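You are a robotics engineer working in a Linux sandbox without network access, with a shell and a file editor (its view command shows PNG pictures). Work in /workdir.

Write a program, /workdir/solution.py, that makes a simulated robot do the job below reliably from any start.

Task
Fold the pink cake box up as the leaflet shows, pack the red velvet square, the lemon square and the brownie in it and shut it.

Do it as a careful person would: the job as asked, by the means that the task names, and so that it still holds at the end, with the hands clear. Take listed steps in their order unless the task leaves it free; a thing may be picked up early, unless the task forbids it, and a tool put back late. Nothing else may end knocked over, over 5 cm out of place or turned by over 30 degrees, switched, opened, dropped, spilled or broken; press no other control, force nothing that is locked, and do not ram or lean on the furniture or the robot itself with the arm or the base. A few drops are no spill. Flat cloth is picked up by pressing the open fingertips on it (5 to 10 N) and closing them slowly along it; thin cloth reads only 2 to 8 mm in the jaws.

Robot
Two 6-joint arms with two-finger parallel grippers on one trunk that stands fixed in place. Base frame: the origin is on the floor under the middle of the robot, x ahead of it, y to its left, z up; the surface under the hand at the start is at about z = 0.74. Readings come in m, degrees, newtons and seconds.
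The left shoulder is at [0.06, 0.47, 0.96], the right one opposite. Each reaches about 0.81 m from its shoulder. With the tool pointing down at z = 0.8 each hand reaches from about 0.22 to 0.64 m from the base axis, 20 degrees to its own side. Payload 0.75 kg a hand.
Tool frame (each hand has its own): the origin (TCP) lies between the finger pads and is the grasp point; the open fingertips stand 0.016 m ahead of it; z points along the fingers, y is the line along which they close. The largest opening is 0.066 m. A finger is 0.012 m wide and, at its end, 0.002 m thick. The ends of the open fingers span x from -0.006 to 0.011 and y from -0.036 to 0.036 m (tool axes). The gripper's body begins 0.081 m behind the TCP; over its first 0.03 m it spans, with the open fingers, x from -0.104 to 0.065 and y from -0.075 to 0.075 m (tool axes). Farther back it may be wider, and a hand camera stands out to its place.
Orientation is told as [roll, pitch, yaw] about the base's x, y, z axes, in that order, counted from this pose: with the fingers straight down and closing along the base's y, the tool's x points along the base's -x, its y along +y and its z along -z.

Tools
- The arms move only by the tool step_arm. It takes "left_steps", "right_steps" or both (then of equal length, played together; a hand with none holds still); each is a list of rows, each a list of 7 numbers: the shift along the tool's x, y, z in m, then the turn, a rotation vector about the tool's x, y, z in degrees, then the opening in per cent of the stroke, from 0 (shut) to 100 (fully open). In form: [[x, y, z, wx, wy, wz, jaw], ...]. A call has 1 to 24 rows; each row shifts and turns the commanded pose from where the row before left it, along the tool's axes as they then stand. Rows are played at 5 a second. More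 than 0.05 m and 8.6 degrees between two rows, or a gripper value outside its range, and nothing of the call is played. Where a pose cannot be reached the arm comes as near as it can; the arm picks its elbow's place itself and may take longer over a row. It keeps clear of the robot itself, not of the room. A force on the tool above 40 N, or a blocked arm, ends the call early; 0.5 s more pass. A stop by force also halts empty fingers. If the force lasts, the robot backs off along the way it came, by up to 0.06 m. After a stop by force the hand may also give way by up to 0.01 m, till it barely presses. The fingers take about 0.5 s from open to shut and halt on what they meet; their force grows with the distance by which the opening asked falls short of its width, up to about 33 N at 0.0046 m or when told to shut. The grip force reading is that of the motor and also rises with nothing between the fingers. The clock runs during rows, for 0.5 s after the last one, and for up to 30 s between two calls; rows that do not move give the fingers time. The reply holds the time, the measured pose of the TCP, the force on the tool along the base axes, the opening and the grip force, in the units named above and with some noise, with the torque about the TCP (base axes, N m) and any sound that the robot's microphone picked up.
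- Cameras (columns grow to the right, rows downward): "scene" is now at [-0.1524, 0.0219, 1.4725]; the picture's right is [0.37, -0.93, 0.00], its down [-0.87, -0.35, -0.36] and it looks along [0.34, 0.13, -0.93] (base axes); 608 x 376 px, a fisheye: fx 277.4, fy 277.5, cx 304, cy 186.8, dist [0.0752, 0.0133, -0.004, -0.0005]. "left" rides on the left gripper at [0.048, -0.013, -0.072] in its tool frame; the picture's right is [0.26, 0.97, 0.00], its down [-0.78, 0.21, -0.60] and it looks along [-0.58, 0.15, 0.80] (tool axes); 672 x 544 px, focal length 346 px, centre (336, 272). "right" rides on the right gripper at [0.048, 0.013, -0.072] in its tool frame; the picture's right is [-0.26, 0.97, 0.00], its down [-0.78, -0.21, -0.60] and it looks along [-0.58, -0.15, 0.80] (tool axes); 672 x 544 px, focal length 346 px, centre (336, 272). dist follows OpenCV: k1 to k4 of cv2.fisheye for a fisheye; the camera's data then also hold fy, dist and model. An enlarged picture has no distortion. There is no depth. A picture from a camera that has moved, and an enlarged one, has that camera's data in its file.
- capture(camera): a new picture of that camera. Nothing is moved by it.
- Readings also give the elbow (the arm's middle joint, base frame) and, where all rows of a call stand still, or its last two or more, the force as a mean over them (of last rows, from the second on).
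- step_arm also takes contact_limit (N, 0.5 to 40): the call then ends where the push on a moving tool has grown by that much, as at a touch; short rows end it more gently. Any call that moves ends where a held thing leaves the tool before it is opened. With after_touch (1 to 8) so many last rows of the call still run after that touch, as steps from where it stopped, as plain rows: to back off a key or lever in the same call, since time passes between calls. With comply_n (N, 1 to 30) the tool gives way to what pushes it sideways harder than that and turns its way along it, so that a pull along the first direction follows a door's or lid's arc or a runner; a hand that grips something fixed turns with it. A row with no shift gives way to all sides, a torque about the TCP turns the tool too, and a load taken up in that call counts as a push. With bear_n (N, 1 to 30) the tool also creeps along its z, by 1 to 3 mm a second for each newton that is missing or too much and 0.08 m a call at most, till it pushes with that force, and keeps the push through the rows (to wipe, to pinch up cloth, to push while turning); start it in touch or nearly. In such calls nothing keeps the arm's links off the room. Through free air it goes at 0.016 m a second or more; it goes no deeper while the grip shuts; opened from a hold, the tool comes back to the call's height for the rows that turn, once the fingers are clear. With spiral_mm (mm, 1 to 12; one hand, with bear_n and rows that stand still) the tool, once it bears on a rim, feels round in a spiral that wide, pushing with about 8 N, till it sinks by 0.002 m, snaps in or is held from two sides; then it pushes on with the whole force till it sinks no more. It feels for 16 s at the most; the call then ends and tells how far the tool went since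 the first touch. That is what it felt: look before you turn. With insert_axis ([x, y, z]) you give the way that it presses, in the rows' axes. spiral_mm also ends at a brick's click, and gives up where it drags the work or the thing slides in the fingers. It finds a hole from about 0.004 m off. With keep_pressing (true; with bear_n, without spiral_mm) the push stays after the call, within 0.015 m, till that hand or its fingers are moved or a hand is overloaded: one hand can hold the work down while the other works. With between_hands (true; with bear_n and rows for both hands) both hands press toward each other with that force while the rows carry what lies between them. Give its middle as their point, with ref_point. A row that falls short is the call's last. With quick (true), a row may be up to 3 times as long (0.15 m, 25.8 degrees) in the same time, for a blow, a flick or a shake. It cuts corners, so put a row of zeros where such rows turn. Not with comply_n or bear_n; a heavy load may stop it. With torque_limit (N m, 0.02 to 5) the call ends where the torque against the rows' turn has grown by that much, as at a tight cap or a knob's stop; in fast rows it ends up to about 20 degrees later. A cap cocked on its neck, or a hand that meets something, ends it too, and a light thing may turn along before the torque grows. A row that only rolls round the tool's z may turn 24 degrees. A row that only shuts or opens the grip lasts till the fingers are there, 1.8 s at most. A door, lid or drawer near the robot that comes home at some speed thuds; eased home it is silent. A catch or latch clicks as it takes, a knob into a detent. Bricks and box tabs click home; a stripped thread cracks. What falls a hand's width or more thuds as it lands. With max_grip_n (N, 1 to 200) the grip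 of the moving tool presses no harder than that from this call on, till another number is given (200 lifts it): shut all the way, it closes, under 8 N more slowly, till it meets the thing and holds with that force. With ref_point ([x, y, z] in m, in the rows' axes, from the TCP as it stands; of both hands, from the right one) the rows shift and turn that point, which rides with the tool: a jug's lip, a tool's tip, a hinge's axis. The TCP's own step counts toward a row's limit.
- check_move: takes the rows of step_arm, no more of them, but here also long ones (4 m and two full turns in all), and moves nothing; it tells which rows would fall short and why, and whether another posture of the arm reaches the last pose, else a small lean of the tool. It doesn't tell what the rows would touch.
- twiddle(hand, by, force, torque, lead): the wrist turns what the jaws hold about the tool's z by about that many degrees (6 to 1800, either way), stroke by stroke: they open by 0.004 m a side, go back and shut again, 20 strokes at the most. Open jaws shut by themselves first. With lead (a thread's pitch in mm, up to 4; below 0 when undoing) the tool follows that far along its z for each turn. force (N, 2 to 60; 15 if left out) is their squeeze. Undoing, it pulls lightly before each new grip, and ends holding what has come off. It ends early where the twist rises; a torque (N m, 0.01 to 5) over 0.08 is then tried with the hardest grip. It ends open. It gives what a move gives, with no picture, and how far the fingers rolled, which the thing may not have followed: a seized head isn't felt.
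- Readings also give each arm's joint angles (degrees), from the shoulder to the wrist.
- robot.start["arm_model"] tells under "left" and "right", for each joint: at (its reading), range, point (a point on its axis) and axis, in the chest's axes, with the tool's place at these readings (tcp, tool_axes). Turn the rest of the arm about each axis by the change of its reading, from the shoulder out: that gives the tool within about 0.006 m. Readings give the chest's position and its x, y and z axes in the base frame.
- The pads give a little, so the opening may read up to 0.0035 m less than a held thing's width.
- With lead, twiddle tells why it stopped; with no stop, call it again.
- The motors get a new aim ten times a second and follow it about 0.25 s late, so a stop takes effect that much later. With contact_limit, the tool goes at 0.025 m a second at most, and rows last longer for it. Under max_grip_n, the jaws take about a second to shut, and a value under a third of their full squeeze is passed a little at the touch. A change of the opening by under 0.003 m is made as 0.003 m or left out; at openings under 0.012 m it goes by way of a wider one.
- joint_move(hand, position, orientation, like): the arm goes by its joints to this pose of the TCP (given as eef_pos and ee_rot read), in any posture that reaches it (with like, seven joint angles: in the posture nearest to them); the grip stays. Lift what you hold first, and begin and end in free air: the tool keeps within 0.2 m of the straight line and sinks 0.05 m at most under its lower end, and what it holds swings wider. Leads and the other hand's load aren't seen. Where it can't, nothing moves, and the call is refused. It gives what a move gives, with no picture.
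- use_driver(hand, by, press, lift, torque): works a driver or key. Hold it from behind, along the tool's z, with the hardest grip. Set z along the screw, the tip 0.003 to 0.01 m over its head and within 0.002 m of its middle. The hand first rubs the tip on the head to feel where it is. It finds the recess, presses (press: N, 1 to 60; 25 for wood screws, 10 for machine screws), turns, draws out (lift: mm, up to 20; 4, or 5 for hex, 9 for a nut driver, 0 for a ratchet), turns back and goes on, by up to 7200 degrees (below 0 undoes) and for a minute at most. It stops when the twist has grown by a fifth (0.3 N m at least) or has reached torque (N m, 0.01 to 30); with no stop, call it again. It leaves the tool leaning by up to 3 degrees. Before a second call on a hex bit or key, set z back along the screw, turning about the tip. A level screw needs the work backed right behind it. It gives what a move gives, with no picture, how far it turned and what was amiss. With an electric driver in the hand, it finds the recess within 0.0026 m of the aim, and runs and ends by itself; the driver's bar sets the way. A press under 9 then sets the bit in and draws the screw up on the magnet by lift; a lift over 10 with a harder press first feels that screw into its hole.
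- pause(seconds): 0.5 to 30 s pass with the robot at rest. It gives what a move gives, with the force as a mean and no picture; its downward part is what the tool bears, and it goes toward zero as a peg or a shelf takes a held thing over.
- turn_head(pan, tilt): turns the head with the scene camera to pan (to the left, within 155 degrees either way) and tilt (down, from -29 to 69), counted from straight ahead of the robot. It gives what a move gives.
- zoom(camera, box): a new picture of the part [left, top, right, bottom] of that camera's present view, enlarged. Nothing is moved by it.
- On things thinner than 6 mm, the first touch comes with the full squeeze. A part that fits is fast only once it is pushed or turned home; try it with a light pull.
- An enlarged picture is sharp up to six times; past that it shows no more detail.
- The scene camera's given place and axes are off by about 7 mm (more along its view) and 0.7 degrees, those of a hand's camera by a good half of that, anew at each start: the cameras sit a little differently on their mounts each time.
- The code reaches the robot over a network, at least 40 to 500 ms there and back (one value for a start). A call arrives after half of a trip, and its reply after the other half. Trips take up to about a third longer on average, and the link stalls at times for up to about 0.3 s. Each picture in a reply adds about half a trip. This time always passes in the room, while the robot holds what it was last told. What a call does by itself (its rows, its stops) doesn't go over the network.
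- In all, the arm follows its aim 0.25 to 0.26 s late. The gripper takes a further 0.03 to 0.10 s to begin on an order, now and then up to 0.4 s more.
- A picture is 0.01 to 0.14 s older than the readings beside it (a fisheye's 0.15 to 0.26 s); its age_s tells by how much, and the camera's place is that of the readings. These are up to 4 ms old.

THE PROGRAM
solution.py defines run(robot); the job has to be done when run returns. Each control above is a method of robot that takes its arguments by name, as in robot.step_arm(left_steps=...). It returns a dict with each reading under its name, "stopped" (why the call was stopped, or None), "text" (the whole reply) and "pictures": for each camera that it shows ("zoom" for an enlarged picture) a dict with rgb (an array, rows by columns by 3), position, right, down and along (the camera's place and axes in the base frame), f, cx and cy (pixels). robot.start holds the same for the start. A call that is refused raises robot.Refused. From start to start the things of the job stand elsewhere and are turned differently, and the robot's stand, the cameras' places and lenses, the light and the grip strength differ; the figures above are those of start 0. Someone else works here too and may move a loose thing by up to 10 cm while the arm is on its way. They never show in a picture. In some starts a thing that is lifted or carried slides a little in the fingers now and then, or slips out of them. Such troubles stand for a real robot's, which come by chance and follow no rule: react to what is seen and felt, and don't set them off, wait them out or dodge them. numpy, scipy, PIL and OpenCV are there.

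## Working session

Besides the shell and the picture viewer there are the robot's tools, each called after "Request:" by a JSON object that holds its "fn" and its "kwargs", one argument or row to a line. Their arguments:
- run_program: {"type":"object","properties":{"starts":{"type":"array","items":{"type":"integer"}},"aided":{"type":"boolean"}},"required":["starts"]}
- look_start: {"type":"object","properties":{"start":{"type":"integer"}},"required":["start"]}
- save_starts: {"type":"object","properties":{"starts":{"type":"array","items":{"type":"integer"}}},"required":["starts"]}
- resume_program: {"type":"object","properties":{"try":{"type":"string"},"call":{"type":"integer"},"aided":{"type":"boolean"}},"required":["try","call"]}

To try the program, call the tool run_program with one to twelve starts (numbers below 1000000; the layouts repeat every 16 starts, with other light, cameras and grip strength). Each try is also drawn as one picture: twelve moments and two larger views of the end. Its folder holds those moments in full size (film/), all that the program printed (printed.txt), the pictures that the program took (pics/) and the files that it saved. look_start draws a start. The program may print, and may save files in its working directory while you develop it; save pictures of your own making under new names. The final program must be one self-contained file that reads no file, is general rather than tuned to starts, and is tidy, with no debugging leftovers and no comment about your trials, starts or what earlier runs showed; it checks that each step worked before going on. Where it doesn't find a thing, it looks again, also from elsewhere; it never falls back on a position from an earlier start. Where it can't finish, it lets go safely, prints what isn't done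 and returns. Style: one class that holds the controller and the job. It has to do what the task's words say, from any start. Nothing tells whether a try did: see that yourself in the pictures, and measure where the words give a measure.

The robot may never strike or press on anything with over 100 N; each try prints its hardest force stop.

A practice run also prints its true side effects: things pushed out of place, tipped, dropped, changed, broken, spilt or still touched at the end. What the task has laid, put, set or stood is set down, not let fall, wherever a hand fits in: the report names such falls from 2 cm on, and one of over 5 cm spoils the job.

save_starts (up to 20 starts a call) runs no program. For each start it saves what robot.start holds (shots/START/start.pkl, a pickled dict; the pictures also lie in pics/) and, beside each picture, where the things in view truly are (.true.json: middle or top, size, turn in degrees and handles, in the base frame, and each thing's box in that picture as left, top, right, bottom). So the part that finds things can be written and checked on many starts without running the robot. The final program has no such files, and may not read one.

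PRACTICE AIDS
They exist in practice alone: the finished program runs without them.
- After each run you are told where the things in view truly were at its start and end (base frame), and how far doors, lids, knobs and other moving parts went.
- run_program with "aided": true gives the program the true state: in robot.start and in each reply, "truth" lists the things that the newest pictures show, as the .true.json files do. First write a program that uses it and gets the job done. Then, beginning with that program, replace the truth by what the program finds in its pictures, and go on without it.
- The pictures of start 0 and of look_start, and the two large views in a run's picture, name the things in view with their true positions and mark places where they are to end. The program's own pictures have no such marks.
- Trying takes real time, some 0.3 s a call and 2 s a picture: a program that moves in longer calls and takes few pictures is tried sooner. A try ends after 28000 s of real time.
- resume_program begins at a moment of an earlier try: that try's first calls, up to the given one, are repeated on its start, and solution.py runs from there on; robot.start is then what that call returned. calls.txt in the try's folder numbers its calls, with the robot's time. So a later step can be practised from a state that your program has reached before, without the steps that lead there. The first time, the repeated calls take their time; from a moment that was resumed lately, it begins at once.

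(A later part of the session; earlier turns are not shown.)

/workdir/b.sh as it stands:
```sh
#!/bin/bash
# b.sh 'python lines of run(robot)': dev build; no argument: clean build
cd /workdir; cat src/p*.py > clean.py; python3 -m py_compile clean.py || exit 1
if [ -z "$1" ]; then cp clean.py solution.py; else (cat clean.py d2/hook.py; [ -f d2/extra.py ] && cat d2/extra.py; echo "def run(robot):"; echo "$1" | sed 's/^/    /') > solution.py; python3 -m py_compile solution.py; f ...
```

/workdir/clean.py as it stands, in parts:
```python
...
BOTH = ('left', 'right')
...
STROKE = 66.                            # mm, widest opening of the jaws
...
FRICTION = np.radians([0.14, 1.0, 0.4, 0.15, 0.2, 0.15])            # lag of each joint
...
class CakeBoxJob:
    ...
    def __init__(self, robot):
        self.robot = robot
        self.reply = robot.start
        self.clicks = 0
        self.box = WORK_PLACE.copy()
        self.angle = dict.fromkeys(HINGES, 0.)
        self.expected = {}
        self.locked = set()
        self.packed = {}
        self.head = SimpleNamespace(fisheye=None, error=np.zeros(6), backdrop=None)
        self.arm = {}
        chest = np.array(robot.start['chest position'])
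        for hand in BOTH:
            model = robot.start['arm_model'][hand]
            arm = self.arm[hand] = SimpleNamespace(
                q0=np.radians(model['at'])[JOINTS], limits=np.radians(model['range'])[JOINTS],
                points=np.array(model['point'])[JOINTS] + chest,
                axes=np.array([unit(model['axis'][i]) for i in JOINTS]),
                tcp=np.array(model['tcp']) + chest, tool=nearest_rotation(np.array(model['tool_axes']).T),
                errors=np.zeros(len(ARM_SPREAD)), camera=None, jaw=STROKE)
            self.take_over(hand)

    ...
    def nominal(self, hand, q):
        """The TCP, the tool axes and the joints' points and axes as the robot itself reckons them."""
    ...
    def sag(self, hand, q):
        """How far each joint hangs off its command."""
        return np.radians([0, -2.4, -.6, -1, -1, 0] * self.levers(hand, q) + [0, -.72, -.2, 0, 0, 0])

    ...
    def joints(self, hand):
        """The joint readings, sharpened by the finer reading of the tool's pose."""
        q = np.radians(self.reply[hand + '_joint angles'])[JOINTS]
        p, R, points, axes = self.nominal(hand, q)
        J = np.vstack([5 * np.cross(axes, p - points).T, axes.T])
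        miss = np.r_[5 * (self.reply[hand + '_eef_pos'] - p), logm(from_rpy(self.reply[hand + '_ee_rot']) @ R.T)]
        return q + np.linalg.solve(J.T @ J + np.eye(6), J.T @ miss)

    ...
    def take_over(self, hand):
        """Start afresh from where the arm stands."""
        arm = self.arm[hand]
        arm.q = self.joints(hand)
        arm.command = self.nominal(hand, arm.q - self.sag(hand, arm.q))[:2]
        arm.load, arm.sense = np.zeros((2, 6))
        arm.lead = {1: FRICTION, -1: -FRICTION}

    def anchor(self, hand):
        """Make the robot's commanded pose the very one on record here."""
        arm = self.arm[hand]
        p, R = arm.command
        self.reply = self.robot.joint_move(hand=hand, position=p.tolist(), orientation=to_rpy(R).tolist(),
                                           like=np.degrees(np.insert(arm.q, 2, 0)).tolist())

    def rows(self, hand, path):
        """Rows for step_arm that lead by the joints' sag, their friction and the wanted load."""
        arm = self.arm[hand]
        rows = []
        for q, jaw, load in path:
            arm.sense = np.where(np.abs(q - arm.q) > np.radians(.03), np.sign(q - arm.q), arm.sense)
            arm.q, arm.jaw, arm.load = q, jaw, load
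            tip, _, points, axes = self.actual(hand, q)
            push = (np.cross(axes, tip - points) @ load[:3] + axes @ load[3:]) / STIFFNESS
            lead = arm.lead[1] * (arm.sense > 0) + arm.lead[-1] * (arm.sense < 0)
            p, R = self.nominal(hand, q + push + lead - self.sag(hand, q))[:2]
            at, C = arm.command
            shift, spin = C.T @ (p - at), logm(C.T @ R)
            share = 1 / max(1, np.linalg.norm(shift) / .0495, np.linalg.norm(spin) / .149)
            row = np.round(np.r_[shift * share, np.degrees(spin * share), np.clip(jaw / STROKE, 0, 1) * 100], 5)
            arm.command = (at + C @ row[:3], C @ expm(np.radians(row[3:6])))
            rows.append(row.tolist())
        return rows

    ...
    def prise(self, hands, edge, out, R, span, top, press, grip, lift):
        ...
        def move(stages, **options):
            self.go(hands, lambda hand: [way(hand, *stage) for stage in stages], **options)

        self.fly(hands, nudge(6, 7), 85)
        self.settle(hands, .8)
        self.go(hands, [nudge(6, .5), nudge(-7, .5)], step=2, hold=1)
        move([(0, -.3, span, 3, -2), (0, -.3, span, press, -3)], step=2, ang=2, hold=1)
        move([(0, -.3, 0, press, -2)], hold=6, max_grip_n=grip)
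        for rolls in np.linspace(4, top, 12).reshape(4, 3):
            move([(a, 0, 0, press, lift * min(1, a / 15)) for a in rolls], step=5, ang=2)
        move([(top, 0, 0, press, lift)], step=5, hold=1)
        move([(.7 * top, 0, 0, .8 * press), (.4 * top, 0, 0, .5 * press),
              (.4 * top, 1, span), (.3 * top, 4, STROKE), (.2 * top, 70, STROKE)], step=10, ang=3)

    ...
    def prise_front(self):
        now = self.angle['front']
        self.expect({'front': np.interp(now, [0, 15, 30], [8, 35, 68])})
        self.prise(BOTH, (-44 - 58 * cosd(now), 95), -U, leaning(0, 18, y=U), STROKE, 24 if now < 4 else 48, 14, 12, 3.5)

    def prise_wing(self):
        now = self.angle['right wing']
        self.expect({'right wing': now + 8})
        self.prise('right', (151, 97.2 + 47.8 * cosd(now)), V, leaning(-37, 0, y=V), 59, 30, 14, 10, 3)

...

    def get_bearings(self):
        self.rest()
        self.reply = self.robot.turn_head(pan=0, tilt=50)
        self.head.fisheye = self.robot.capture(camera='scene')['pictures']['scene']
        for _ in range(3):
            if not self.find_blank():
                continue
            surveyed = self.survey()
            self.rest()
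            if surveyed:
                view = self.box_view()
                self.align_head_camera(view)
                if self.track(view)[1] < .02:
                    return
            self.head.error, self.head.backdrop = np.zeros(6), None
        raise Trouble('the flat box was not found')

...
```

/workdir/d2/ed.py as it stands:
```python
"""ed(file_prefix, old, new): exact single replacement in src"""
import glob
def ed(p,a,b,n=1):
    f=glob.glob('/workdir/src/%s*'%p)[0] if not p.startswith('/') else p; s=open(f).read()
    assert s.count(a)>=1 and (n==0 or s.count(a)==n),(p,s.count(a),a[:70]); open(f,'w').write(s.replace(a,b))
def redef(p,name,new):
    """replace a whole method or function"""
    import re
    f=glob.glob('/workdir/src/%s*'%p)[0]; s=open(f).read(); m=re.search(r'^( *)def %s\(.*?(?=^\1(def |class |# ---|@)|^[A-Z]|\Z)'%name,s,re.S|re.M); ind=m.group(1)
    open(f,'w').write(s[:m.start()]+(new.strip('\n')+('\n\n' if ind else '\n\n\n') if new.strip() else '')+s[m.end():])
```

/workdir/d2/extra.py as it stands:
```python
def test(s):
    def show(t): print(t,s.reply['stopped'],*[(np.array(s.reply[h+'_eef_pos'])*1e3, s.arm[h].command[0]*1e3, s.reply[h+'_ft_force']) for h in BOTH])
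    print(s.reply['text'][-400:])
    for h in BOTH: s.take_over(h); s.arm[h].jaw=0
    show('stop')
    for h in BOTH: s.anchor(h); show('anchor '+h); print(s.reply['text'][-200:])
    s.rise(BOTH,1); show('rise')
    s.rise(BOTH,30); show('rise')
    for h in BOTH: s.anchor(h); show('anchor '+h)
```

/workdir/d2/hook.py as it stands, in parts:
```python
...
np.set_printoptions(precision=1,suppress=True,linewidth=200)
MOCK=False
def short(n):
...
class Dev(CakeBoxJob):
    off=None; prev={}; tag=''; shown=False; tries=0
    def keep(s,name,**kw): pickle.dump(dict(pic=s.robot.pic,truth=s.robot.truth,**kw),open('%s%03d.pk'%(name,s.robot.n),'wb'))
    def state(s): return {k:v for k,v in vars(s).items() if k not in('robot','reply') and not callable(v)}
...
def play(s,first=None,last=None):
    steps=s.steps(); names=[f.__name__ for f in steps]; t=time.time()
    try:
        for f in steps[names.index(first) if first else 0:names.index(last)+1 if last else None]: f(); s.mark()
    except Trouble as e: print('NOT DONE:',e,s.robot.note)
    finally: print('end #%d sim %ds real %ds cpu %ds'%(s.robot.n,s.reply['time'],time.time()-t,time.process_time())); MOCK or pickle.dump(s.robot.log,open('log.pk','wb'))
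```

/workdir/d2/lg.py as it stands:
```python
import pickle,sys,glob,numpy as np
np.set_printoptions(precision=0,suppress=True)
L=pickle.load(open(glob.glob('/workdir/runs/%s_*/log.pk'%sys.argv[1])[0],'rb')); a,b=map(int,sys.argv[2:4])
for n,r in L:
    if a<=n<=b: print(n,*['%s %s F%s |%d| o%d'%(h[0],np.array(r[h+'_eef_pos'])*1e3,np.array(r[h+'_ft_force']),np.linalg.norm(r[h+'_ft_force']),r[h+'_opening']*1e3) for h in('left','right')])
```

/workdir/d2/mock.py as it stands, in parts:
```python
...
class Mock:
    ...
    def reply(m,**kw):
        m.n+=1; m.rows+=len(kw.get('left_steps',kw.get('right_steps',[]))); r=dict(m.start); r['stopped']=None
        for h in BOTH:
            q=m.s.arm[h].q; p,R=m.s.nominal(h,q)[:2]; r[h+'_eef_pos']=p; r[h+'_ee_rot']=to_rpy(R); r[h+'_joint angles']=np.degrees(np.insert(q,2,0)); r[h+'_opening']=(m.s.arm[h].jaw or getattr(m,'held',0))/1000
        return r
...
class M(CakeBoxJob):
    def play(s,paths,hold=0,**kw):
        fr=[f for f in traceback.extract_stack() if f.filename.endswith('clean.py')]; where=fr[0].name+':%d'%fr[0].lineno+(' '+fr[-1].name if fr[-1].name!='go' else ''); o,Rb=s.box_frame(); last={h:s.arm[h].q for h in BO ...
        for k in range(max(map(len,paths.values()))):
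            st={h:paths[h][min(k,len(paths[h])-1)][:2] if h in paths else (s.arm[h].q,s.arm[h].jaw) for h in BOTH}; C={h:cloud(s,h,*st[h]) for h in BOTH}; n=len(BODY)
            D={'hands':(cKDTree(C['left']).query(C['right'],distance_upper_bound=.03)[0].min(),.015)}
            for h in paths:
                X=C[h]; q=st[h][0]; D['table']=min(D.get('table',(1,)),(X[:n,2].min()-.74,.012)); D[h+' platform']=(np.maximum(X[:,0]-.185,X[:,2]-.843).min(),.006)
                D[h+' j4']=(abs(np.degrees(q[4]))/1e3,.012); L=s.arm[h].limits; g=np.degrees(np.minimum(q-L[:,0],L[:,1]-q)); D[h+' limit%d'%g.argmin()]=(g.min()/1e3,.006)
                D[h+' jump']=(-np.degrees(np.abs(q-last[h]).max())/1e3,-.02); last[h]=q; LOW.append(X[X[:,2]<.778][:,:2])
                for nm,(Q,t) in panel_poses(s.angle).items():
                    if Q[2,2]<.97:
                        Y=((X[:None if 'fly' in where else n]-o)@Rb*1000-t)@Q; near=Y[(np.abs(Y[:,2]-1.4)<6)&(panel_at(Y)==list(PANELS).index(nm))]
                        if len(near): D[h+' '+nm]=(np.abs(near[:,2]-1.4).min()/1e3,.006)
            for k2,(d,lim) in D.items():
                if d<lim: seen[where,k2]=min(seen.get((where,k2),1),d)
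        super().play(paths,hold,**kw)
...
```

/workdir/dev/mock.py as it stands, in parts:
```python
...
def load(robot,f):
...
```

```bash
cd /workdir && rm d2/extra.py && cat > /tmp/e.py <<'EOF'
exec(open('d2/ed.py').read())
ed('p4',"""        for rolls in np.linspace(4, top, 12).reshape(4, 3):
            move([(a, 0, 0, press, lift * min(1, a / 15)) for a in rolls], step=5, ang=2)
        move([(top, 0, 0, press, lift)], step=5, hold=1)
""","""        move([(a, 0, 0, press, lift * min(1, a / 15)) for a in np.arange(4, top + 1, 4)], hold=1)
""")
ed('p4',"24 if now < 4 else 48, 14, 12, 3.5)","28 if now < 4 else 48, 15, 14, 3.5)")
ed('p4',"59, 30, 14, 10, 3)","59, 32, 14, 10, 3)")
ed('p2',"""        arm.command = self.nominal(hand, arm.q - self.sag(hand, arm.q))[:2]
        arm.load, arm.sense = np.zeros((2, 6))
        arm.lead = {1: FRICTION, -1: -FRICTION}
""","""        arm.command = self.nominal(hand, arm.q + (arm.lead[1] + arm.lead[-1]) / 2 - self.sag(hand, arm.q))[:2]
        arm.load, arm.sense = np.zeros((2, 6))
""")
ed('p2',"""            lead = arm.lead[1] * (arm.sense > 0) + arm.lead[-1] * (arm.sense < 0)
""","""            lead = (arm.lead[1] * (1 + arm.sense) + arm.lead[-1] * (1 - arm.sense)) / 2
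""")
ed('p2',"camera=None, jaw=STROKE)","lead={1: FRICTION, -1: -FRICTION}, camera=None, jaw=STROKE)")
ed('p6',"""    def get_bearings(self):
""","""    def get_bearings(self):
        for hand in BOTH:
            self.anchor(hand)
""")
ed('/workdir/d2/hook.py',"    def keep(s,","""    def play(s,paths,hold=0,**kw):
        super().play(paths,hold,**kw)
        if MOCK or s.reply['stopped']: return
        for h in paths:
            a=s.arm[h]; q=a.q+(a.lead[1]*(1+a.sense)+a.lead[-1]*(1-a.sense))/2-s.sag(h,a.q); fr=sys._getframe(1).f_code.co_name
            if not a.load.any() and (fr in('fly','settle','survey')): LAG.append((h,fr,q,s.joints(h),a.q,a.sense.copy(),s.nominal(h,s.joints(h)),s.reply[h+'_ft_force']))
    def keep(s,""")
ed('/workdir/d2/hook.py',"MOCK=False","MOCK=False; LAG=[]")
ed('/workdir/d2/hook.py',"MOCK or pickle.dump(s.robot.log,open('log.pk','wb'))","pickle.dump(s.robot.log,open('log.pk','wb')); pickle.dump(LAG,open('lag.pk','wb'))")
EOF
python3 /tmp/e.py; python3 d2/mock.py prise_front prise_wing prise_side;  ./b.sh "s=begin(robot); s.limit=7; play(s,None,'raise_back')" && echo ok
```

```text
   prise_front:876 table 11
   prise_front:876 table 11
rows 473
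ok
```

Request:
{"fn": "run_program", "kwargs": {
  "starts": [1,13,15],
  "aided": true
}}

```text
start 1: the program ran to its end; ended at 343 s after 186 calls; force stops 0; side effects: none; picture: runs/061_start1/film.png
truly, at the start (base frame, m): pink cake box middle [0.399, 0.019, 0.741], turned -85.0 degrees; red velvet square middle [0.498, 0.305, 0.755], turned 150.0 degrees; pink cake box inside top [0.403, 0.02, 0.743], turned -85.0 degrees; lemon square middle [0.528, 0.227, 0.754], turned -46.0 degrees; brownie middle [0.497, -0.285, 0.752], turned 37.0 degrees; pink cake box right front ear middle [0.338, -0.11, 0.741], turned to -0.0 degrees (shut 90.0, open 0.0); pink cake box right outer wall middle [0.411, -0.118, 0.741], turned to -0.0 degrees (shut 90.0, open 0.0); pink cake box right wall top middle [0.413, -0.15, 0.741], turned to -0.0 degrees (shut 90.0, open 0.0); pink cake box left inner wall middle [0.382, 0.22, 0.741], turned to -0.0 degrees (shut 90.0, open 0.0); pink cake box right inner wall middle [0.416, -0.181, 0.741], turned to 0.0 degrees (shut 90.0, open 0.0); pink cake box left wall top middle [0.385, 0.189, 0.741], turned to -0.0 degrees (shut 90.0, open 0.0); pink cake box front wall middle [0.327, 0.013, 0.741], turned to -0.0 degrees (shut 90.0, open 0.0); pink cake box left outer wall middle [0.388, 0.156, 0.741], turned to -0.0 degrees (shut 90.0, open 0.0); pink cake box right back ear middle [0.48, -0.098, 0.741], turned to 0.0 degrees (shut 90.0, open 0.0); pink cake box left back ear middle [0.46, 0.149, 0.741], turned to 0.0 degrees (shut 90.0, open 0.0); pink cake box left front ear middle [0.318, 0.137, 0.741], turned to -0.0 degrees (shut 90.0, open 0.0)
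truly, at the end (base frame, m): pink cake box middle [0.377, -0.001, 0.742], turned -86.0 degrees; red velvet square middle [0.498, 0.305, 0.755], turned 150.0 degrees; pink cake box inside top [0.381, 0.0, 0.743], turned -86.0 degrees; lemon square middle [0.528, 0.227, 0.754], turned -46.0 degrees; brownie middle [0.497, -0.285, 0.752], turned 37.0 degrees; butter cube middle [0.315, -0.433, 0.757], turned -85.0 degrees; butter plate middle [0.315, -0.46, 0.744], turned -90.0 degrees; butter cube middle [0.315, -0.487, 0.757], turned -94.0 degrees; creaming paddle middle [0.445, -0.46, 0.786], turned 0.0 degrees; push pop lid middle [0.43, 0.473, 0.754], turned -90.0 degrees; pink cake box left inner wall middle [0.362, 0.2, 0.742], turned to 0.0 degrees (shut 90.0, open 0.0); pink cake box right inner wall middle [0.392, -0.201, 0.742], turned to 0.1 degrees (shut 90.0, open 0.0); swirl-topped sponge middle [0.437, 0.572, 0.766], turned -90.0 degrees; pink cake box left wall top middle [0.364, 0.169, 0.742], turned to 0.0 degrees (shut 90.0, open 0.0); pink cake box right wall top middle [0.39, -0.17, 0.742], turned to 0.2 degrees (shut 90.0, open 0.0); pink cake box right outer wall middle [0.388, -0.138, 0.742], turned to 0.0 degrees (shut 90.0, open 0.0)
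truly, parts that move: pink cake box right front ear turns from 90 (shut) to 0 (open) degrees: -0 at the start, -0 to 0.1 on the way, -0 at the end; pink cake box right outer wall turns from 90 (shut) to 0 (open) degrees: -0 at the start, -0 to 0.2 on the way, 0 at the end; pink cake box right wall top turns from 90 (shut) to 0 (open) degrees: -0 at the start, -0 to 0.2 on the way, 0.2 at the end; pink cake box left inner wall turns from 90 (shut) to 0 (open) degrees: -0 at the start, -0 to -0 on the way, 0 at the end; pink cake box right inner wall turns from 90 (shut) to 0 (open) degrees: 0 at the start, 0 to 0.1 on the way, 0.1 at the end; pink cake box left wall top turns from 90 (shut) to 0 (open) degrees: -0 at the start, -0 to -0 on the way, 0 at the end; pink cake box front wall turns from 90 (shut) to 0 (open) degrees: -0 at the start, -0 to 1.5 on the way, 1.5 at the end; pink cake box left outer wall turns from 90 (shut) to 0 (open) degrees: -0 at the start, -0 to 0.2 on the way, 0 at the end
#106  |  | 26,20,5 off[-3.5  0.8 -0.1] 
#117 slide_blank |  | 9,3,5 
#131 prise_front STOP#126(stopped in row 4 (left hand)) |  | 12,9,11 
#140 slide_blank |  | 7,0,4 
#152 prise_front |  | 15,2,4 
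#164 prise_front |  | 32,4,6 
#174 slide_blank |  | 6,-1,3 
#186 prise_front |  | 4,0,4 
NOT DONE: dev limit 
end #186 sim 342s real 291s cpu 16s

start 13: the program ran to its end; ended at 240 s after 137 calls; force stops 2, the hardest at 40 N; side effects: none; picture: runs/061_start13/film.png
truly, at the start (base frame, m): pink cake box middle [0.347, 0.011, 0.741], turned -114.0 degrees; red velvet square middle [0.294, 0.311, 0.755], turned -76.0 degrees; pink cake box inside top [0.35, 0.009, 0.743], turned -114.0 degrees; lemon square middle [0.469, 0.316, 0.754], turned 116.0 degrees; brownie middle [0.552, -0.286, 0.752], turned 126.0 degrees; pink cake box right front ear middle [0.231, -0.073, 0.741], turned to -0.0 degrees (shut 90.0, open 0.0); pink cake box right outer wall middle [0.291, -0.115, 0.741], turned to -0.0 degrees (shut 90.0, open 0.0); pink cake box right wall top middle [0.278, -0.144, 0.741], turned to -0.0 degrees (shut 90.0, open 0.0); pink cake box front wall middle [0.28, 0.041, 0.741], turned to -0.0 degrees (shut 90.0, open 0.0); pink cake box right back ear middle [0.361, -0.131, 0.741], turned to 0.0 degrees (shut 90.0, open 0.0); pink cake box right inner wall middle [0.265, -0.173, 0.741], turned to 0.0 degrees (shut 90.0, open 0.0); pink cake box back wall middle [0.413, -0.019, 0.741], turned to -0.0 degrees (shut 90.0, open 0.0); pink cake box left wall top middle [0.416, 0.166, 0.741], turned to -0.0 degrees (shut 90.0, open 0.0); pink cake box left front ear middle [0.332, 0.153, 0.741], turned to -0.0 degrees (shut 90.0, open 0.0); pink cake box left inner wall middle [0.429, 0.195, 0.741], turned to -0.0 degrees (shut 90.0, open 0.0); pink cake box left outer wall middle [0.403, 0.137, 0.741], turned to -0.0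 degrees (shut 90.0, open 0.0)
truly, at the end (base frame, m): pink cake box middle [0.371, 0.004, 0.742], turned -90.0 degrees; red velvet square middle [0.294, 0.311, 0.755], turned -76.0 degrees; pink cake box inside top [0.375, 0.004, 0.743], turned -90.0 degrees; lemon square middle [0.469, 0.316, 0.754], turned 116.0 degrees; brownie middle [0.552, -0.286, 0.752], turned 126.0 degrees; butter cube middle [0.315, -0.433, 0.757], turned -85.0 degrees; butter plate middle [0.315, -0.46, 0.744], turned -90.0 degrees; butter cube middle [0.315, -0.487, 0.757], turned -94.0 degrees; creaming paddle middle [0.445, -0.46, 0.786], turned 0.0 degrees; push pop lid middle [0.43, 0.473, 0.754], turned -90.0 degrees; pink cake box left inner wall middle [0.37, 0.205, 0.742], turned to -0.0 degrees (shut 90.0, open 0.0); pink cake box right inner wall middle [0.371, -0.197, 0.742], turned to 0.1 degrees (shut 90.0, open 0.0); pink cake box left wall top middle [0.37, 0.174, 0.742], turned to 0.1 degrees (shut 90.0, open 0.0); pink cake box right wall top middle [0.371, -0.166, 0.742], turned to 0.1 degrees (shut 90.0, open 0.0); swirl-topped sponge middle [0.437, 0.572, 0.766], turned -90.0 degrees; pink cake box left outer wall middle [0.371, 0.141, 0.742], turned to 0.0 degrees (shut 90.0, open 0.0)
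truly, parts that move: pink cake box right front ear turns from 90 (shut) to 0 (open) degrees: -0 at the start, -0 to 0.1 on the way, 0 at the end; pink cake box right outer wall turns from 90 (shut) to 0 (open) degrees: -0 at the start, -0 to 0.3 on the way, 0 at the end; pink cake box right wall top turns from 90 (shut) to 0 (open) degrees: -0 at the start, -0 to 0.1 on the way, 0.1 at the end; pink cake box front wall turns from 90 (shut) to 0 (open) degrees: -0 at the start, -0.1 to 0.7 on the way, 0 at the end; pink cake box right back ear turns from 90 (shut) to 0 (open) degrees: 0 at the start, 0 to 0.3 on the way, 0.3 at the end; pink cake box right inner wall turns from 90 (shut) to 0 (open) degrees: 0 at the start, 0 to 0.1 on the way, 0.1 at the end; pink cake box back wall turns from 90 (shut) to 0 (open) degrees: -0 at the start, -0 to -0 on the way, 0 at the end; pink cake box left wall top turns from 90 (shut) to 0 (open) degrees: -0 at the start, -0 to 0.1 on the way, 0.1 at the end
#52  |  | -26,10,-23 off[-3.  -1.4  0.7] 
#60 slide_blank |  | -3,8,-5 
#72 prise_front |  | 12,9,-5 
#80 slide_blank |  | 2,2,-1 
prise_front: the arm was stopped: stopped in row 6 (right hand): the force on the tool passed its limit at 40 N (the readings are from after the stop); the commanded pose is now the measured one
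#98 prise_front STOP#89(stopped in row 5 (right hand) STOP#92(stopped in row 6 (right hand) |  | -10,0,-4 
#110 prise_front |  | -8,2,-2 
prise_front: the arm was stopped: stopped in row 3 (left hand): the force on the tool passed its limit at 40 N (the readings are from after the stop); the commanded pose is now the measured one
#125 prise_front STOP#119(stopped in row 3 (left hand)) |  | -3,1,-3 
#137 prise_front |  | -2,3,1 
NOT DONE: dev limit 
end #137 sim 239s real 224s cpu 12s

start 15: the program ran to its end; ended at 247 s after 123 calls; force stops 0; side effects: pop sponge was pushed out of place; pop swirl was pushed out of place; pop sponge was pushed out of place; cake box front is still touched; cake box left front ear is still touched; cake box left side is still touched; picture: runs/061_start15/film.png
truly, at the start (base frame, m): pink cake box middle [0.35, 0.075, 0.741], turned -103.0 degrees; red velvet square middle [0.542, 0.236, 0.755], turned -141.0 degrees; pink cake box inside top [0.354, 0.075, 0.743], turned -103.0 degrees; lemon square middle [0.487, 0.317, 0.754], turned -159.0 degrees; brownie middle [0.299, -0.285, 0.752], turned 21.0 degrees; pink cake box left wall top middle [0.387, 0.241, 0.741], turned to -0.0 degrees (shut 90.0, open 0.0); pink cake box left outer wall middle [0.38, 0.21, 0.741], turned to -0.0 degrees (shut 90.0, open 0.0); pink cake box left front ear middle [0.307, 0.212, 0.741], turned to -0.0 degrees (shut 90.0, open 0.0); pink cake box left inner wall middle [0.394, 0.272, 0.741], turned to -0.0 degrees (shut 90.0, open 0.0); pink cake box right outer wall middle [0.319, -0.059, 0.741], turned to -0.0 degrees (shut 90.0, open 0.0); pink cake box right back ear middle [0.392, -0.061, 0.741],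 turned to 0.0 degrees (shut 90.0, open 0.0); pink cake box right wall top middle [0.312, -0.09, 0.741], turned to -0.0 degrees (shut 90.0, open 0.0); pink cake box right front ear middle [0.253, -0.03, 0.741], turned to -0.0 degrees (shut 90.0, open 0.0); pink cake box left back ear middle [0.446, 0.181, 0.741], turned to 0.0 degrees (shut 90.0, open 0.0); pink cake box right inner wall middle [0.305, -0.121, 0.741], turned to 0.0 degrees (shut 90.0, open 0.0); pink cake box back wall middle [0.421, 0.059, 0.741], turned to -0.0 degrees (shut 90.0, open 0.0)
truly, at the end (base frame, m): pink cake box middle [0.425, 0.453, 0.851], turned 6.0 degrees; red velvet square middle [0.542, 0.236, 0.755], turned -140.0 degrees; pink cake box inside top [0.425, 0.457, 0.851], turned 6.0 degrees; lemon square middle [0.487, 0.317, 0.754], turned -159.0 degrees; brownie middle [0.299, -0.285, 0.752], turned 21.0 degrees; pink cake box left front ear middle [0.323, 0.374, 0.911], turned to -13.2 degrees (shut 90.0, open 0.0); pink cake box left outer wall middle [0.295, 0.439, 0.893], turned to -1.5 degrees (shut 90.0, open 0.0); pink cake box left wall top middle [0.264, 0.436, 0.902], turned to 0.1 degrees (shut 90.0, open 0.0); pink cake box front wall middle [0.441, 0.387, 0.877], turned to 4.4 degrees (shut 90.0, open 0.0); pink cake box left inner wall middle [0.235, 0.433, 0.911], turned to 0.1 degrees (shut 90.0, open 0.0); pink cake box left back ear middle [0.294, 0.507, 0.866], turned to 0.1 degrees (shut 90.0, open 0.0); butter cube middle [0.315, -0.433, 0.757], turned -85.0 degrees; pink cake box back wall middle [0.411, 0.52, 0.826], turned to 0.7 degrees (shut 90.0, open 0.0); butter plate middle [0.315, -0.46, 0.744], turned -90.0 degrees; butter cube middle [0.315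, -0.487, 0.757], turned -94.0 degrees; creaming paddle middle [0.445, -0.46, 0.786], turned 0.0 degrees
truly, parts that move: pink cake box left wall top turns from 90 (shut) to 0 (open) degrees: -0 at the start, -0 to 0.1 on the way, 0.1 at the end; pink cake box left outer wall turns from 90 (shut) to 0 (open) degrees: -0 at the start, -1.5 to 0.1 on the way, -1.5 at the end; pink cake box left front ear turns from 90 (shut) to 0 (open) degrees: -0 at the start, -13.2 to -0 on the way, -13.2 at the end; pink cake box left inner wall turns from 90 (shut) to 0 (open) degrees: -0 at the start, -0 to 0.1 on the way, 0.1 at the end; pink cake box right outer wall turns from 90 (shut) to 0 (open) degrees: -0 at the start, -0 to 1 on the way, 1 at the end; pink cake box right back ear turns from 90 (shut) to 0 (open) degrees: 0 at the start, 0 to 0.2 on the way, 0.2 at the end; pink cake box right wall top turns from 90 (shut) to 0 (open) degrees: -0 at the start, -0 to 0.7 on the way, 0.7 at the end; pink cake box right front ear turns from 90 (shut) to 0 (open) degrees: -0 at the start, -0.5 to -0 on the way, -0 at the end
#49  |  | -19,78,-12 off[1.1 2.6 0.3] 
#58 slide_blank |  | -5,7,-2 
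#70 prise_front |  | 2,1,-6 
#79 slide_blank |  | 0,2,-1 
#91 prise_front |  | 7,-1,-7 
#99 slide_blank |  | 3,1,-2 
#111 prise_front |  | 2,7,-5 
#123 prise_front | F56(4) fl10? Lfe0(-13) Rw7? Ro-17? Ri5? | 60,25,-5 ERR[   1.7 -433.2 -104.3] TILT27 m1001
NOT DONE: dev limit 
end #123 sim 246s real 242s cpu 12s
```

```bash
cd /workdir && sed -i "s#'/workdir/runs/%s_\*/log.pk'%sys.argv\[1\]#'/workdir/runs/%s*/log.pk'%sys.argv[1]#" d2/lg.py; python3 d2/lg.py 061_start1/ 141 163; python3 d2/lg.py 061_start13 64 70; python3 d2/lg.py 061_start15 62 68;  python3 d2/lg.py 061_start15 115 122
```

```text
64 l [300. 114. 770.] F[ 7. -8. -8.] |13| o65 r [280. -78. 767.] F[-5. -9.  5.] |11| o65
65 l [302. 111. 771.] F[-2.  1. -6.] |6| o65 r [278. -78. 768.] F[-0. -2. -8.] |8| o65
66 l [316. 111. 764.] F[-9.  9.  4.] |13| o65 r [292. -79. 763.] F[-7. -8.  3.] |11| o65
67 l [316. 112. 760.] F[-5.  7. 17.] |19| o65 r [292. -80. 759.] F[ 0.  0. 18.] |18| o65
68 l [309. 114. 760.] F[ 2. -7.  8.] |11| o46 r [282. -82. 758.] F[-5. -2. 14.] |14| o28
69 l [318. 116. 760.] F[-10.   0.  10.] |14| o0 r [293. -88. 755.] F[-6. -0. 12.] |13| o0
70 l [280. 113. 835.] F[-1.  3. -9.] |9| o65 r [257. -78. 832.] F[ 0.  0. -8.] |8| o65
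62 l [293. 105. 772.] F[ 1. -2. -4.] |4| o66 r [282. -94. 766.] F[-1. -1.  3.] |3| o66
63 l [295. 106. 772.] F[ 6. -5. -5.] |8| o66 r [282. -95. 766.] F[3. 3. 4.] |5| o66
64 l [305. 105. 764.] F[-7.  8.  4.] |11| o66 r [290. -93. 760.] F[-10. -10.   7.] |15| o66
65 l [306. 106. 761.] F[-4.  1. 15.] |15| o66 r [291. -93. 758.] F[-2.  0. 18.] |18| o66
66 l [302. 106. 761.] F[  3. -10.   7.] |12| o54 r [290. -93. 758.] F[-1. -1. 21.] |21| o63
67 l [316. 112. 762.] F[ 0. -5.  9.] |10| o0 r [ 305. -105.  759.] F[3. 4. 8.] |9| o0
68 l [277. 105. 836.] F[-1.  1. -7.] |7| o66 r [270. -94. 831.] F[-0. -1. -8.] |8| o66
115 l [304. 111. 771.] F[ 6. -6. -7.] |10| o66 r [285. -89. 767.] F[ 0.  0. -9.] |9| o66
116 l [303. 111. 771.] F[ 2. -4. -7.] |8| o66 r [284. -89. 767.] F[-2. -4.  5.] |7| o66
117 l [319. 109. 765.] F[-9.  8.  4.] |12| o66 r [296. -90. 760.] F[ -8. -10.   5.] |13| o66
118 l [321. 110. 761.] F[-5.  3. 17.] |17| o66 r [296. -90. 758.] F[-3. -2. 18.] |18| o66
119 l [321. 110. 761.] F[-2.  2. 19.] |19| o64 r [296. -90. 758.] F[-5. -6. 20.] |21| o64
120 l [333. 113. 762.] F[-0. -6.  4.] |7| o8 r [ 308. -102.  760.] F[0. 5. 8.] |8| o7
121 l [299. 109. 836.] F[-1.  2. -9.] |9| o66 r [276. -90. 832.] F[ 0.  1. -8.] |8| o66
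122 l [335. 365. 921.] F[ 1. -2. -7.] |7| o66 r [ 329. -379.  922.] F[ 4.  2. -7.] |8| o66Traceback (most recent call last):
  File "/workdir/d2/lg.py", line 3, in <module>
    L=pickle.load(open(glob.glob('/workdir/runs/%s*/log.pk'%sys.argv[1])[0],'rb')); a,b=map(int,sys.argv[2:4])
                       ~~~~~~~~~~~~~~~~~~~~~~~~~~~~~~~~~~~~~~~~~~~~~~~~~^^^
IndexError: list index out of range
```

View /workdir/runs/061_start15/film.png

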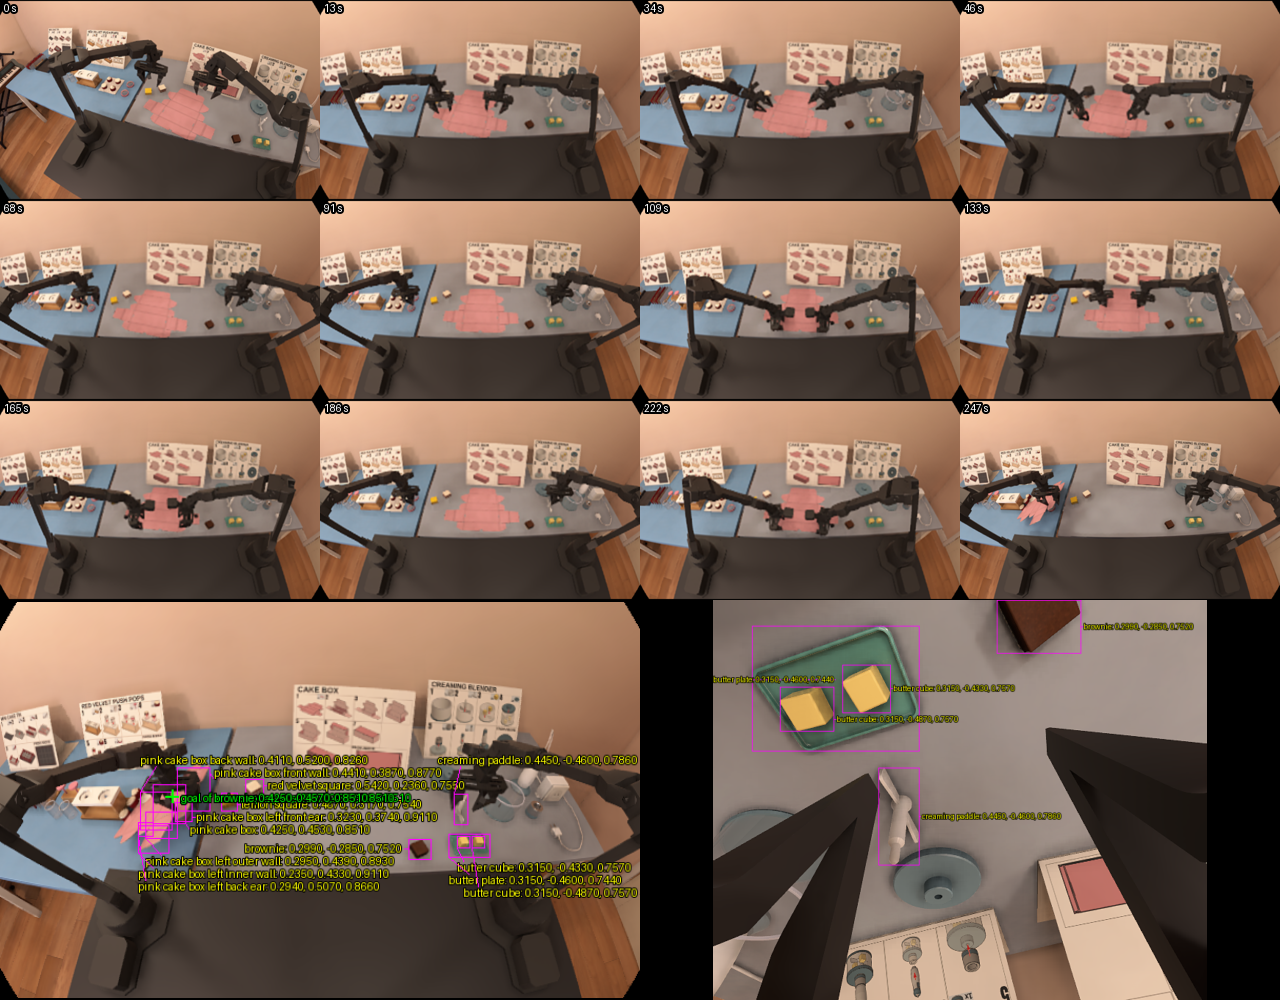

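```bash
cd /workdir && sed -i "s#'/workdir/runs/%s\*/log.pk'%sys.argv\[1\]#'/workdir/runs/%s/log.pk'%(sys.argv[1]+'_*'*('_' not in sys.argv[1]))#" d2/lg.py; python3 d2/lg.py 061_start1 145 163; python3 - <<'EOF'
import pickle,glob,numpy as np
np.set_printoptions(precision=2,suppress=True,linewidth=200)
for f in ['061_start1/s106','061_start13/s052','061_start15/s049']:
    S=pickle.load(open('/workdir/runs/'+f+'.pkl','rb'))
    for h,a in S['arm'].items(): print(f,h,np.degrees(a.lead[1]),np.degrees(a.lead[-1]),np.degrees(a.errors[:6]),a.errors[6:12]*1e3)
EOF
```

```text
145 l [296.  89. 769.] F[-1.  2.  4.] |4| o66 r [308. -97. 770.] F[ 6.  7. -8.] |12| o66
146 l [307.  91. 762.] F[-6.  8.  3.] |10| o66 r [319. -96. 764.] F[-7. -8.  3.] |10| o66
147 l [308.  92. 758.] F[-4.  3. 18.] |18| o66 r [321. -98. 760.] F[-1.  0. 15.] |15| o64
148 l [302.  93. 759.] F[-1. -4.  5.] |6| o48 r [315. -98. 760.] F[ 2.  5. 10.] |10| o50
149 l [315. 104. 756.] F[-2.  0. 10.] |10| o0 r [ 330. -111.  757.] F[-6. -2. 11.] |12| o0
150 l [278.  89. 833.] F[ 3. -3. -8.] |8| o66 r [ 289. -101.  834.] F[ 5.  5. -7.] |10| o66
151 l [336. 374. 919.] F[ 2. -1. -8.] |8| o66 r [ 340. -375.  919.] F[ 2.  0. -7.] |7| o66
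153 l [302.  94. 767.] F[-6.  7.  7.] |10| o66 r [309. -96. 773.] F[-2. -3.  4.] |5| o66
154 l [302.  93. 769.] F[ 2. -2. -8.] |8| o66 r [310. -96. 769.] F[-6. -7.  6.] |11| o66
155 l [304.  89. 771.] F[ 6. -7. -7.] |11| o66 r [314. -97. 769.] F[-7. -7.  4.] |11| o66
156 l [302.  93. 770.] F[-3.  4.  2.] |5| o66 r [314. -96. 769.] F[-7. -6.  4.] |9| o66
157 l [302.  91. 770.] F[-1.  2.  5.] |5| o66 r [314. -96. 769.] F[-6. -6.  5.] |9| o66
158 l [318.  92. 764.] F[-8.  7.  4.] |10| o66 r [327. -93. 763.] F[-10.  -7.   7.] |14| o66
159 l [320.  93. 760.] F[-2.  1. 16.] |16| o65 r [328. -94. 760.] F[-2.  1. 15.] |14| o64
160 l [310.  92. 759.] F[-8. -0. 22.] |23| o27 r [320. -97. 761.] F[-3.  2.  8.] |8| o37
161 l [319.  98. 756.] F[-7. -6. 14.] |16| o0 r [ 332. -102.  756.] F[-10.   2.  15.] |17| o0
162 l [283.  90. 833.] F[ 1. -1. -9.] |8| o65 r [294. -98. 835.] F[ 1. -0. -8.] |8| o66
163 l [338. 375. 919.] F[ 3. -2. -8.] |8| o65 r [ 341. -374.  920.] F[ 2.  2. -7.] |7| o66
061_start1/s106 left [ 0.08  0.11 -0.17 -0.16  0.28  0.28] [-0.19 -1.9  -0.9  -0.24 -0.08  0.07] [-0.48  0.2   0.22  1.06  1.03  1.26] [ 0.07 -0.62  1.25  0.26 -2.51  3.34]
061_start1/s106 right [ 0.25 -0.01 -0.08 -0.28 -0.2   0.65] [-0.07 -1.92 -0.6  -0.16 -0.24  0.14] [-1.11  0.25  0.4   2.05  0.65  1.7 ] [ 1.1   0.16  2.47 -0.28  2.6   5.3 ]
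061_start13/s052 left [ 0.31  0.11 -0.02  0.24  0.2  -0.26] [ 0.06 -1.85 -0.88 -0.24 -0.48 -0.31] [ 0.34 -0.06  0.03 -0.19 -0.14 -0.69] [ 0.84  0.45  2.5  -1.84 -0.15 -0.23]
061_start13/s052 right [ 0.09 -0.13  0.04  0.24  0.11  0.03] [-0.03 -1.94 -0.49 -0.66 -0.01  0.24] [-0.68 -0.06  0.08  1.67  0.42  0.88] [ 0.45  0.25  0.52  1.1  -1.43  0.65]
061_start15/s049 left [-0.03 -0.18 -0.07 -0.04  0.25  0.2 ] [-0.19 -1.77 -0.8   0.    0.16 -0.05] [ 0.17  0.54 -0.36 -2.26  0.6   0.92] [ 0.96  0.05  1.12 -0.04 -1.35  0.62]
061_start15/s049 right [-0.08 -0.03 -0.23  0.17  0.38 -0.24] [-0.21 -2.45 -0.74  0.06 -0.02  0.12] [-0.2  -0.21  0.77  1.87 -2.84  1.19] [0.45 0.36 2.89 0.03 1.37 1.81]
```

```bash
cd /workdir && cat > d2/lagfit.py <<'EOF'
import pickle,glob,sys,numpy as np
np.set_printoptions(precision=2,suppress=True,linewidth=200)
fs=[f for a in sys.argv[1:] for f in sorted(glob.glob('/workdir/runs/%s_*/lag.pk'%a))]
D=[(k,)+r for k,f in enumerate(fs) for r in pickle.load(open(f,'rb'))]
def feats(r):
    k,h,fr,qc,qm,qa,sense,(p,R,P,A),F=r
    lev=lambda X:A[:,0]*(X-P)[:,1]-A[:,1]*(X-P)[:,0]
    dv=lambda v:A[:,0]*v[1]-A[:,1]*v[0]
    return np.c_[np.ones(6),sense,lev(P[2]),lev(P[4]),dv(-R[:,2]),dv(R[:,0])]
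X=np.array([feats(r) for r in D]); Y=np.degrees(np.array([r[3]-r[4] for r in D])); K=np.array([r[0]*2+(r[1]=='right') for r in D]); FLY=np.array([r[2]!='settle' for r in D])
print(len(D),FLY.sum())
for j in range(6):
    cols={0:[0,1],1:[0,1,2,3,4],2:[0,1,3,4],3:[0,1,4,5],4:[0,1,4,5],5:[0,1,5]}[j]
    A=X[FLY][:,j][:,cols]; y=Y[FLY,j]; w=np.ones(len(y))
    for it in range(20):
        c=np.linalg.lstsq(A*w[:,None],y*w,rcond=None)[0]; r=y-A@c; w=1/np.sqrt(1+(r/.1)**2)
    print(j,cols,c,'mad %.2f p90 %.2f'%(np.median(abs(r)),np.percentile(abs(r),90)),'per arm',np.array([np.median(r[K[FLY]==k]) for k in np.unique(K)]),np.array([np.median((r*A[:,1])[K[FLY]==k]) for k in np.unique(K)]))
EOF
python3 d2/lagfit.py 061
```

```text
408 162
0 [0, 1] [-0.03  0.14] mad 0.10 p90 0.30 per arm [ 0.01 -0.01  0.02 -0.01 -0.12 -0.  ] [-0.03  0.03  0.04 -0.02  0.1  -0.02]
1 [0, 1, 2, 3, 4] [-0.63  0.89  2.16  0.14 -0.06] mad 0.15 p90 0.37 per arm [-0.05 -0.11 -0.01  0.11  0.03  0.02] [-0.    0.05 -0.01 -0.07 -0.    0.06]
2 [0, 1, 3, 4] [-0.91  0.36 -2.07  0.31] mad 0.22 p90 0.59 per arm [ 0.02  0.04  0.23 -0.06  0.04 -0.13] [-0.05  0.04  0.13 -0.07 -0.   -0.  ]
3 [0, 1, 4, 5] [ 0.04  0.14 -0.45 -0.03] mad 0.14 p90 0.53 per arm [ 0.01 -0.03  0.11  0.03 -0.06 -0.04] [-0.05 -0.03 -0.03  0.04 -0.    0.04]
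4 [0, 1, 4, 5] [-0.04  0.2  -0.32  0.15] mad 0.19 p90 0.41 per arm [-0.01 -0.02 -0.22  0.    0.04  0.16] [-0.1   0.08  0.02  0.01  0.02  0.19]
5 [0, 1, 5] [-0.04  0.15 -0.35] mad 0.26 p90 0.70 per arm [ 0.05 -0.01 -0.09 -0.    0.02  0.1 ] [-0.   -0.01  0.13 -0.04 -0.04  0.04]
```

```bash
cd /workdir && cat >> d2/lagfit.py <<'EOF'
print()
for j,cols in[(1,[0,1,3]),(1,[1,3]),(1,[0,1,2]),(1,[1,2,3,4]),(2,[0,1]),(2,[0,1,3]),(2,[1,3]),(2,[1,3,4]),(3,[1,4]),(4,[1,4]),(4,[1,4,5])]:
    A=X[FLY][:,j][:,cols]; y=Y[FLY,j]; w=np.ones(len(y))
    for it in range(20):
        c=np.linalg.lstsq(A*w[:,None],y*w,rcond=None)[0]; r=y-A@c; w=1/np.sqrt(1+(r/.1)**2)
    print(j,cols,c,'mad %.2f p90 %.2f'%(np.median(abs(r)),np.percentile(abs(r),90)),'range',A.min(0)[-1].round(2),A.max(0)[-1].round(2))
EOF
python3 d2/lagfit.py 061 | tail -11
```

```text
1 [0, 1, 3] [-0.25  0.84  1.93] mad 0.14 p90 0.41 range -0.54 -0.26
1 [1, 3] [0.88 2.66] mad 0.16 p90 0.41 range -0.54 -0.26
1 [0, 1, 2] [-0.66  0.91  2.45] mad 0.16 p90 0.37 range -0.27 -0.02
1 [1, 2, 3, 4] [ 1.03  2.63  1.78 -0.04] mad 0.15 p90 0.35 range -0.15 0.58
2 [0, 1] [-0.37  0.37] mad 0.21 p90 0.58 range -1.0 1.0
2 [0, 1, 3] [-0.66  0.37 -1.17] mad 0.22 p90 0.59 range -0.27 -0.17
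2 [1, 3] [0.36 1.45] mad 0.21 p90 0.63 range -0.27 -0.17
2 [1, 3, 4] [ 0.36  1.43 -0.03] mad 0.21 p90 0.64 range -0.15 0.58
3 [1, 4] [ 0.13 -0.59] mad 0.15 p90 0.48 range -0.48 -0.02
4 [1, 4] [ 0.22 -0.28] mad 0.19 p90 0.42 range -0.4 0.51
4 [1, 4, 5] [ 0.21 -0.3   0.1 ] mad 0.19 p90 0.41 range 0.01 0.98
```

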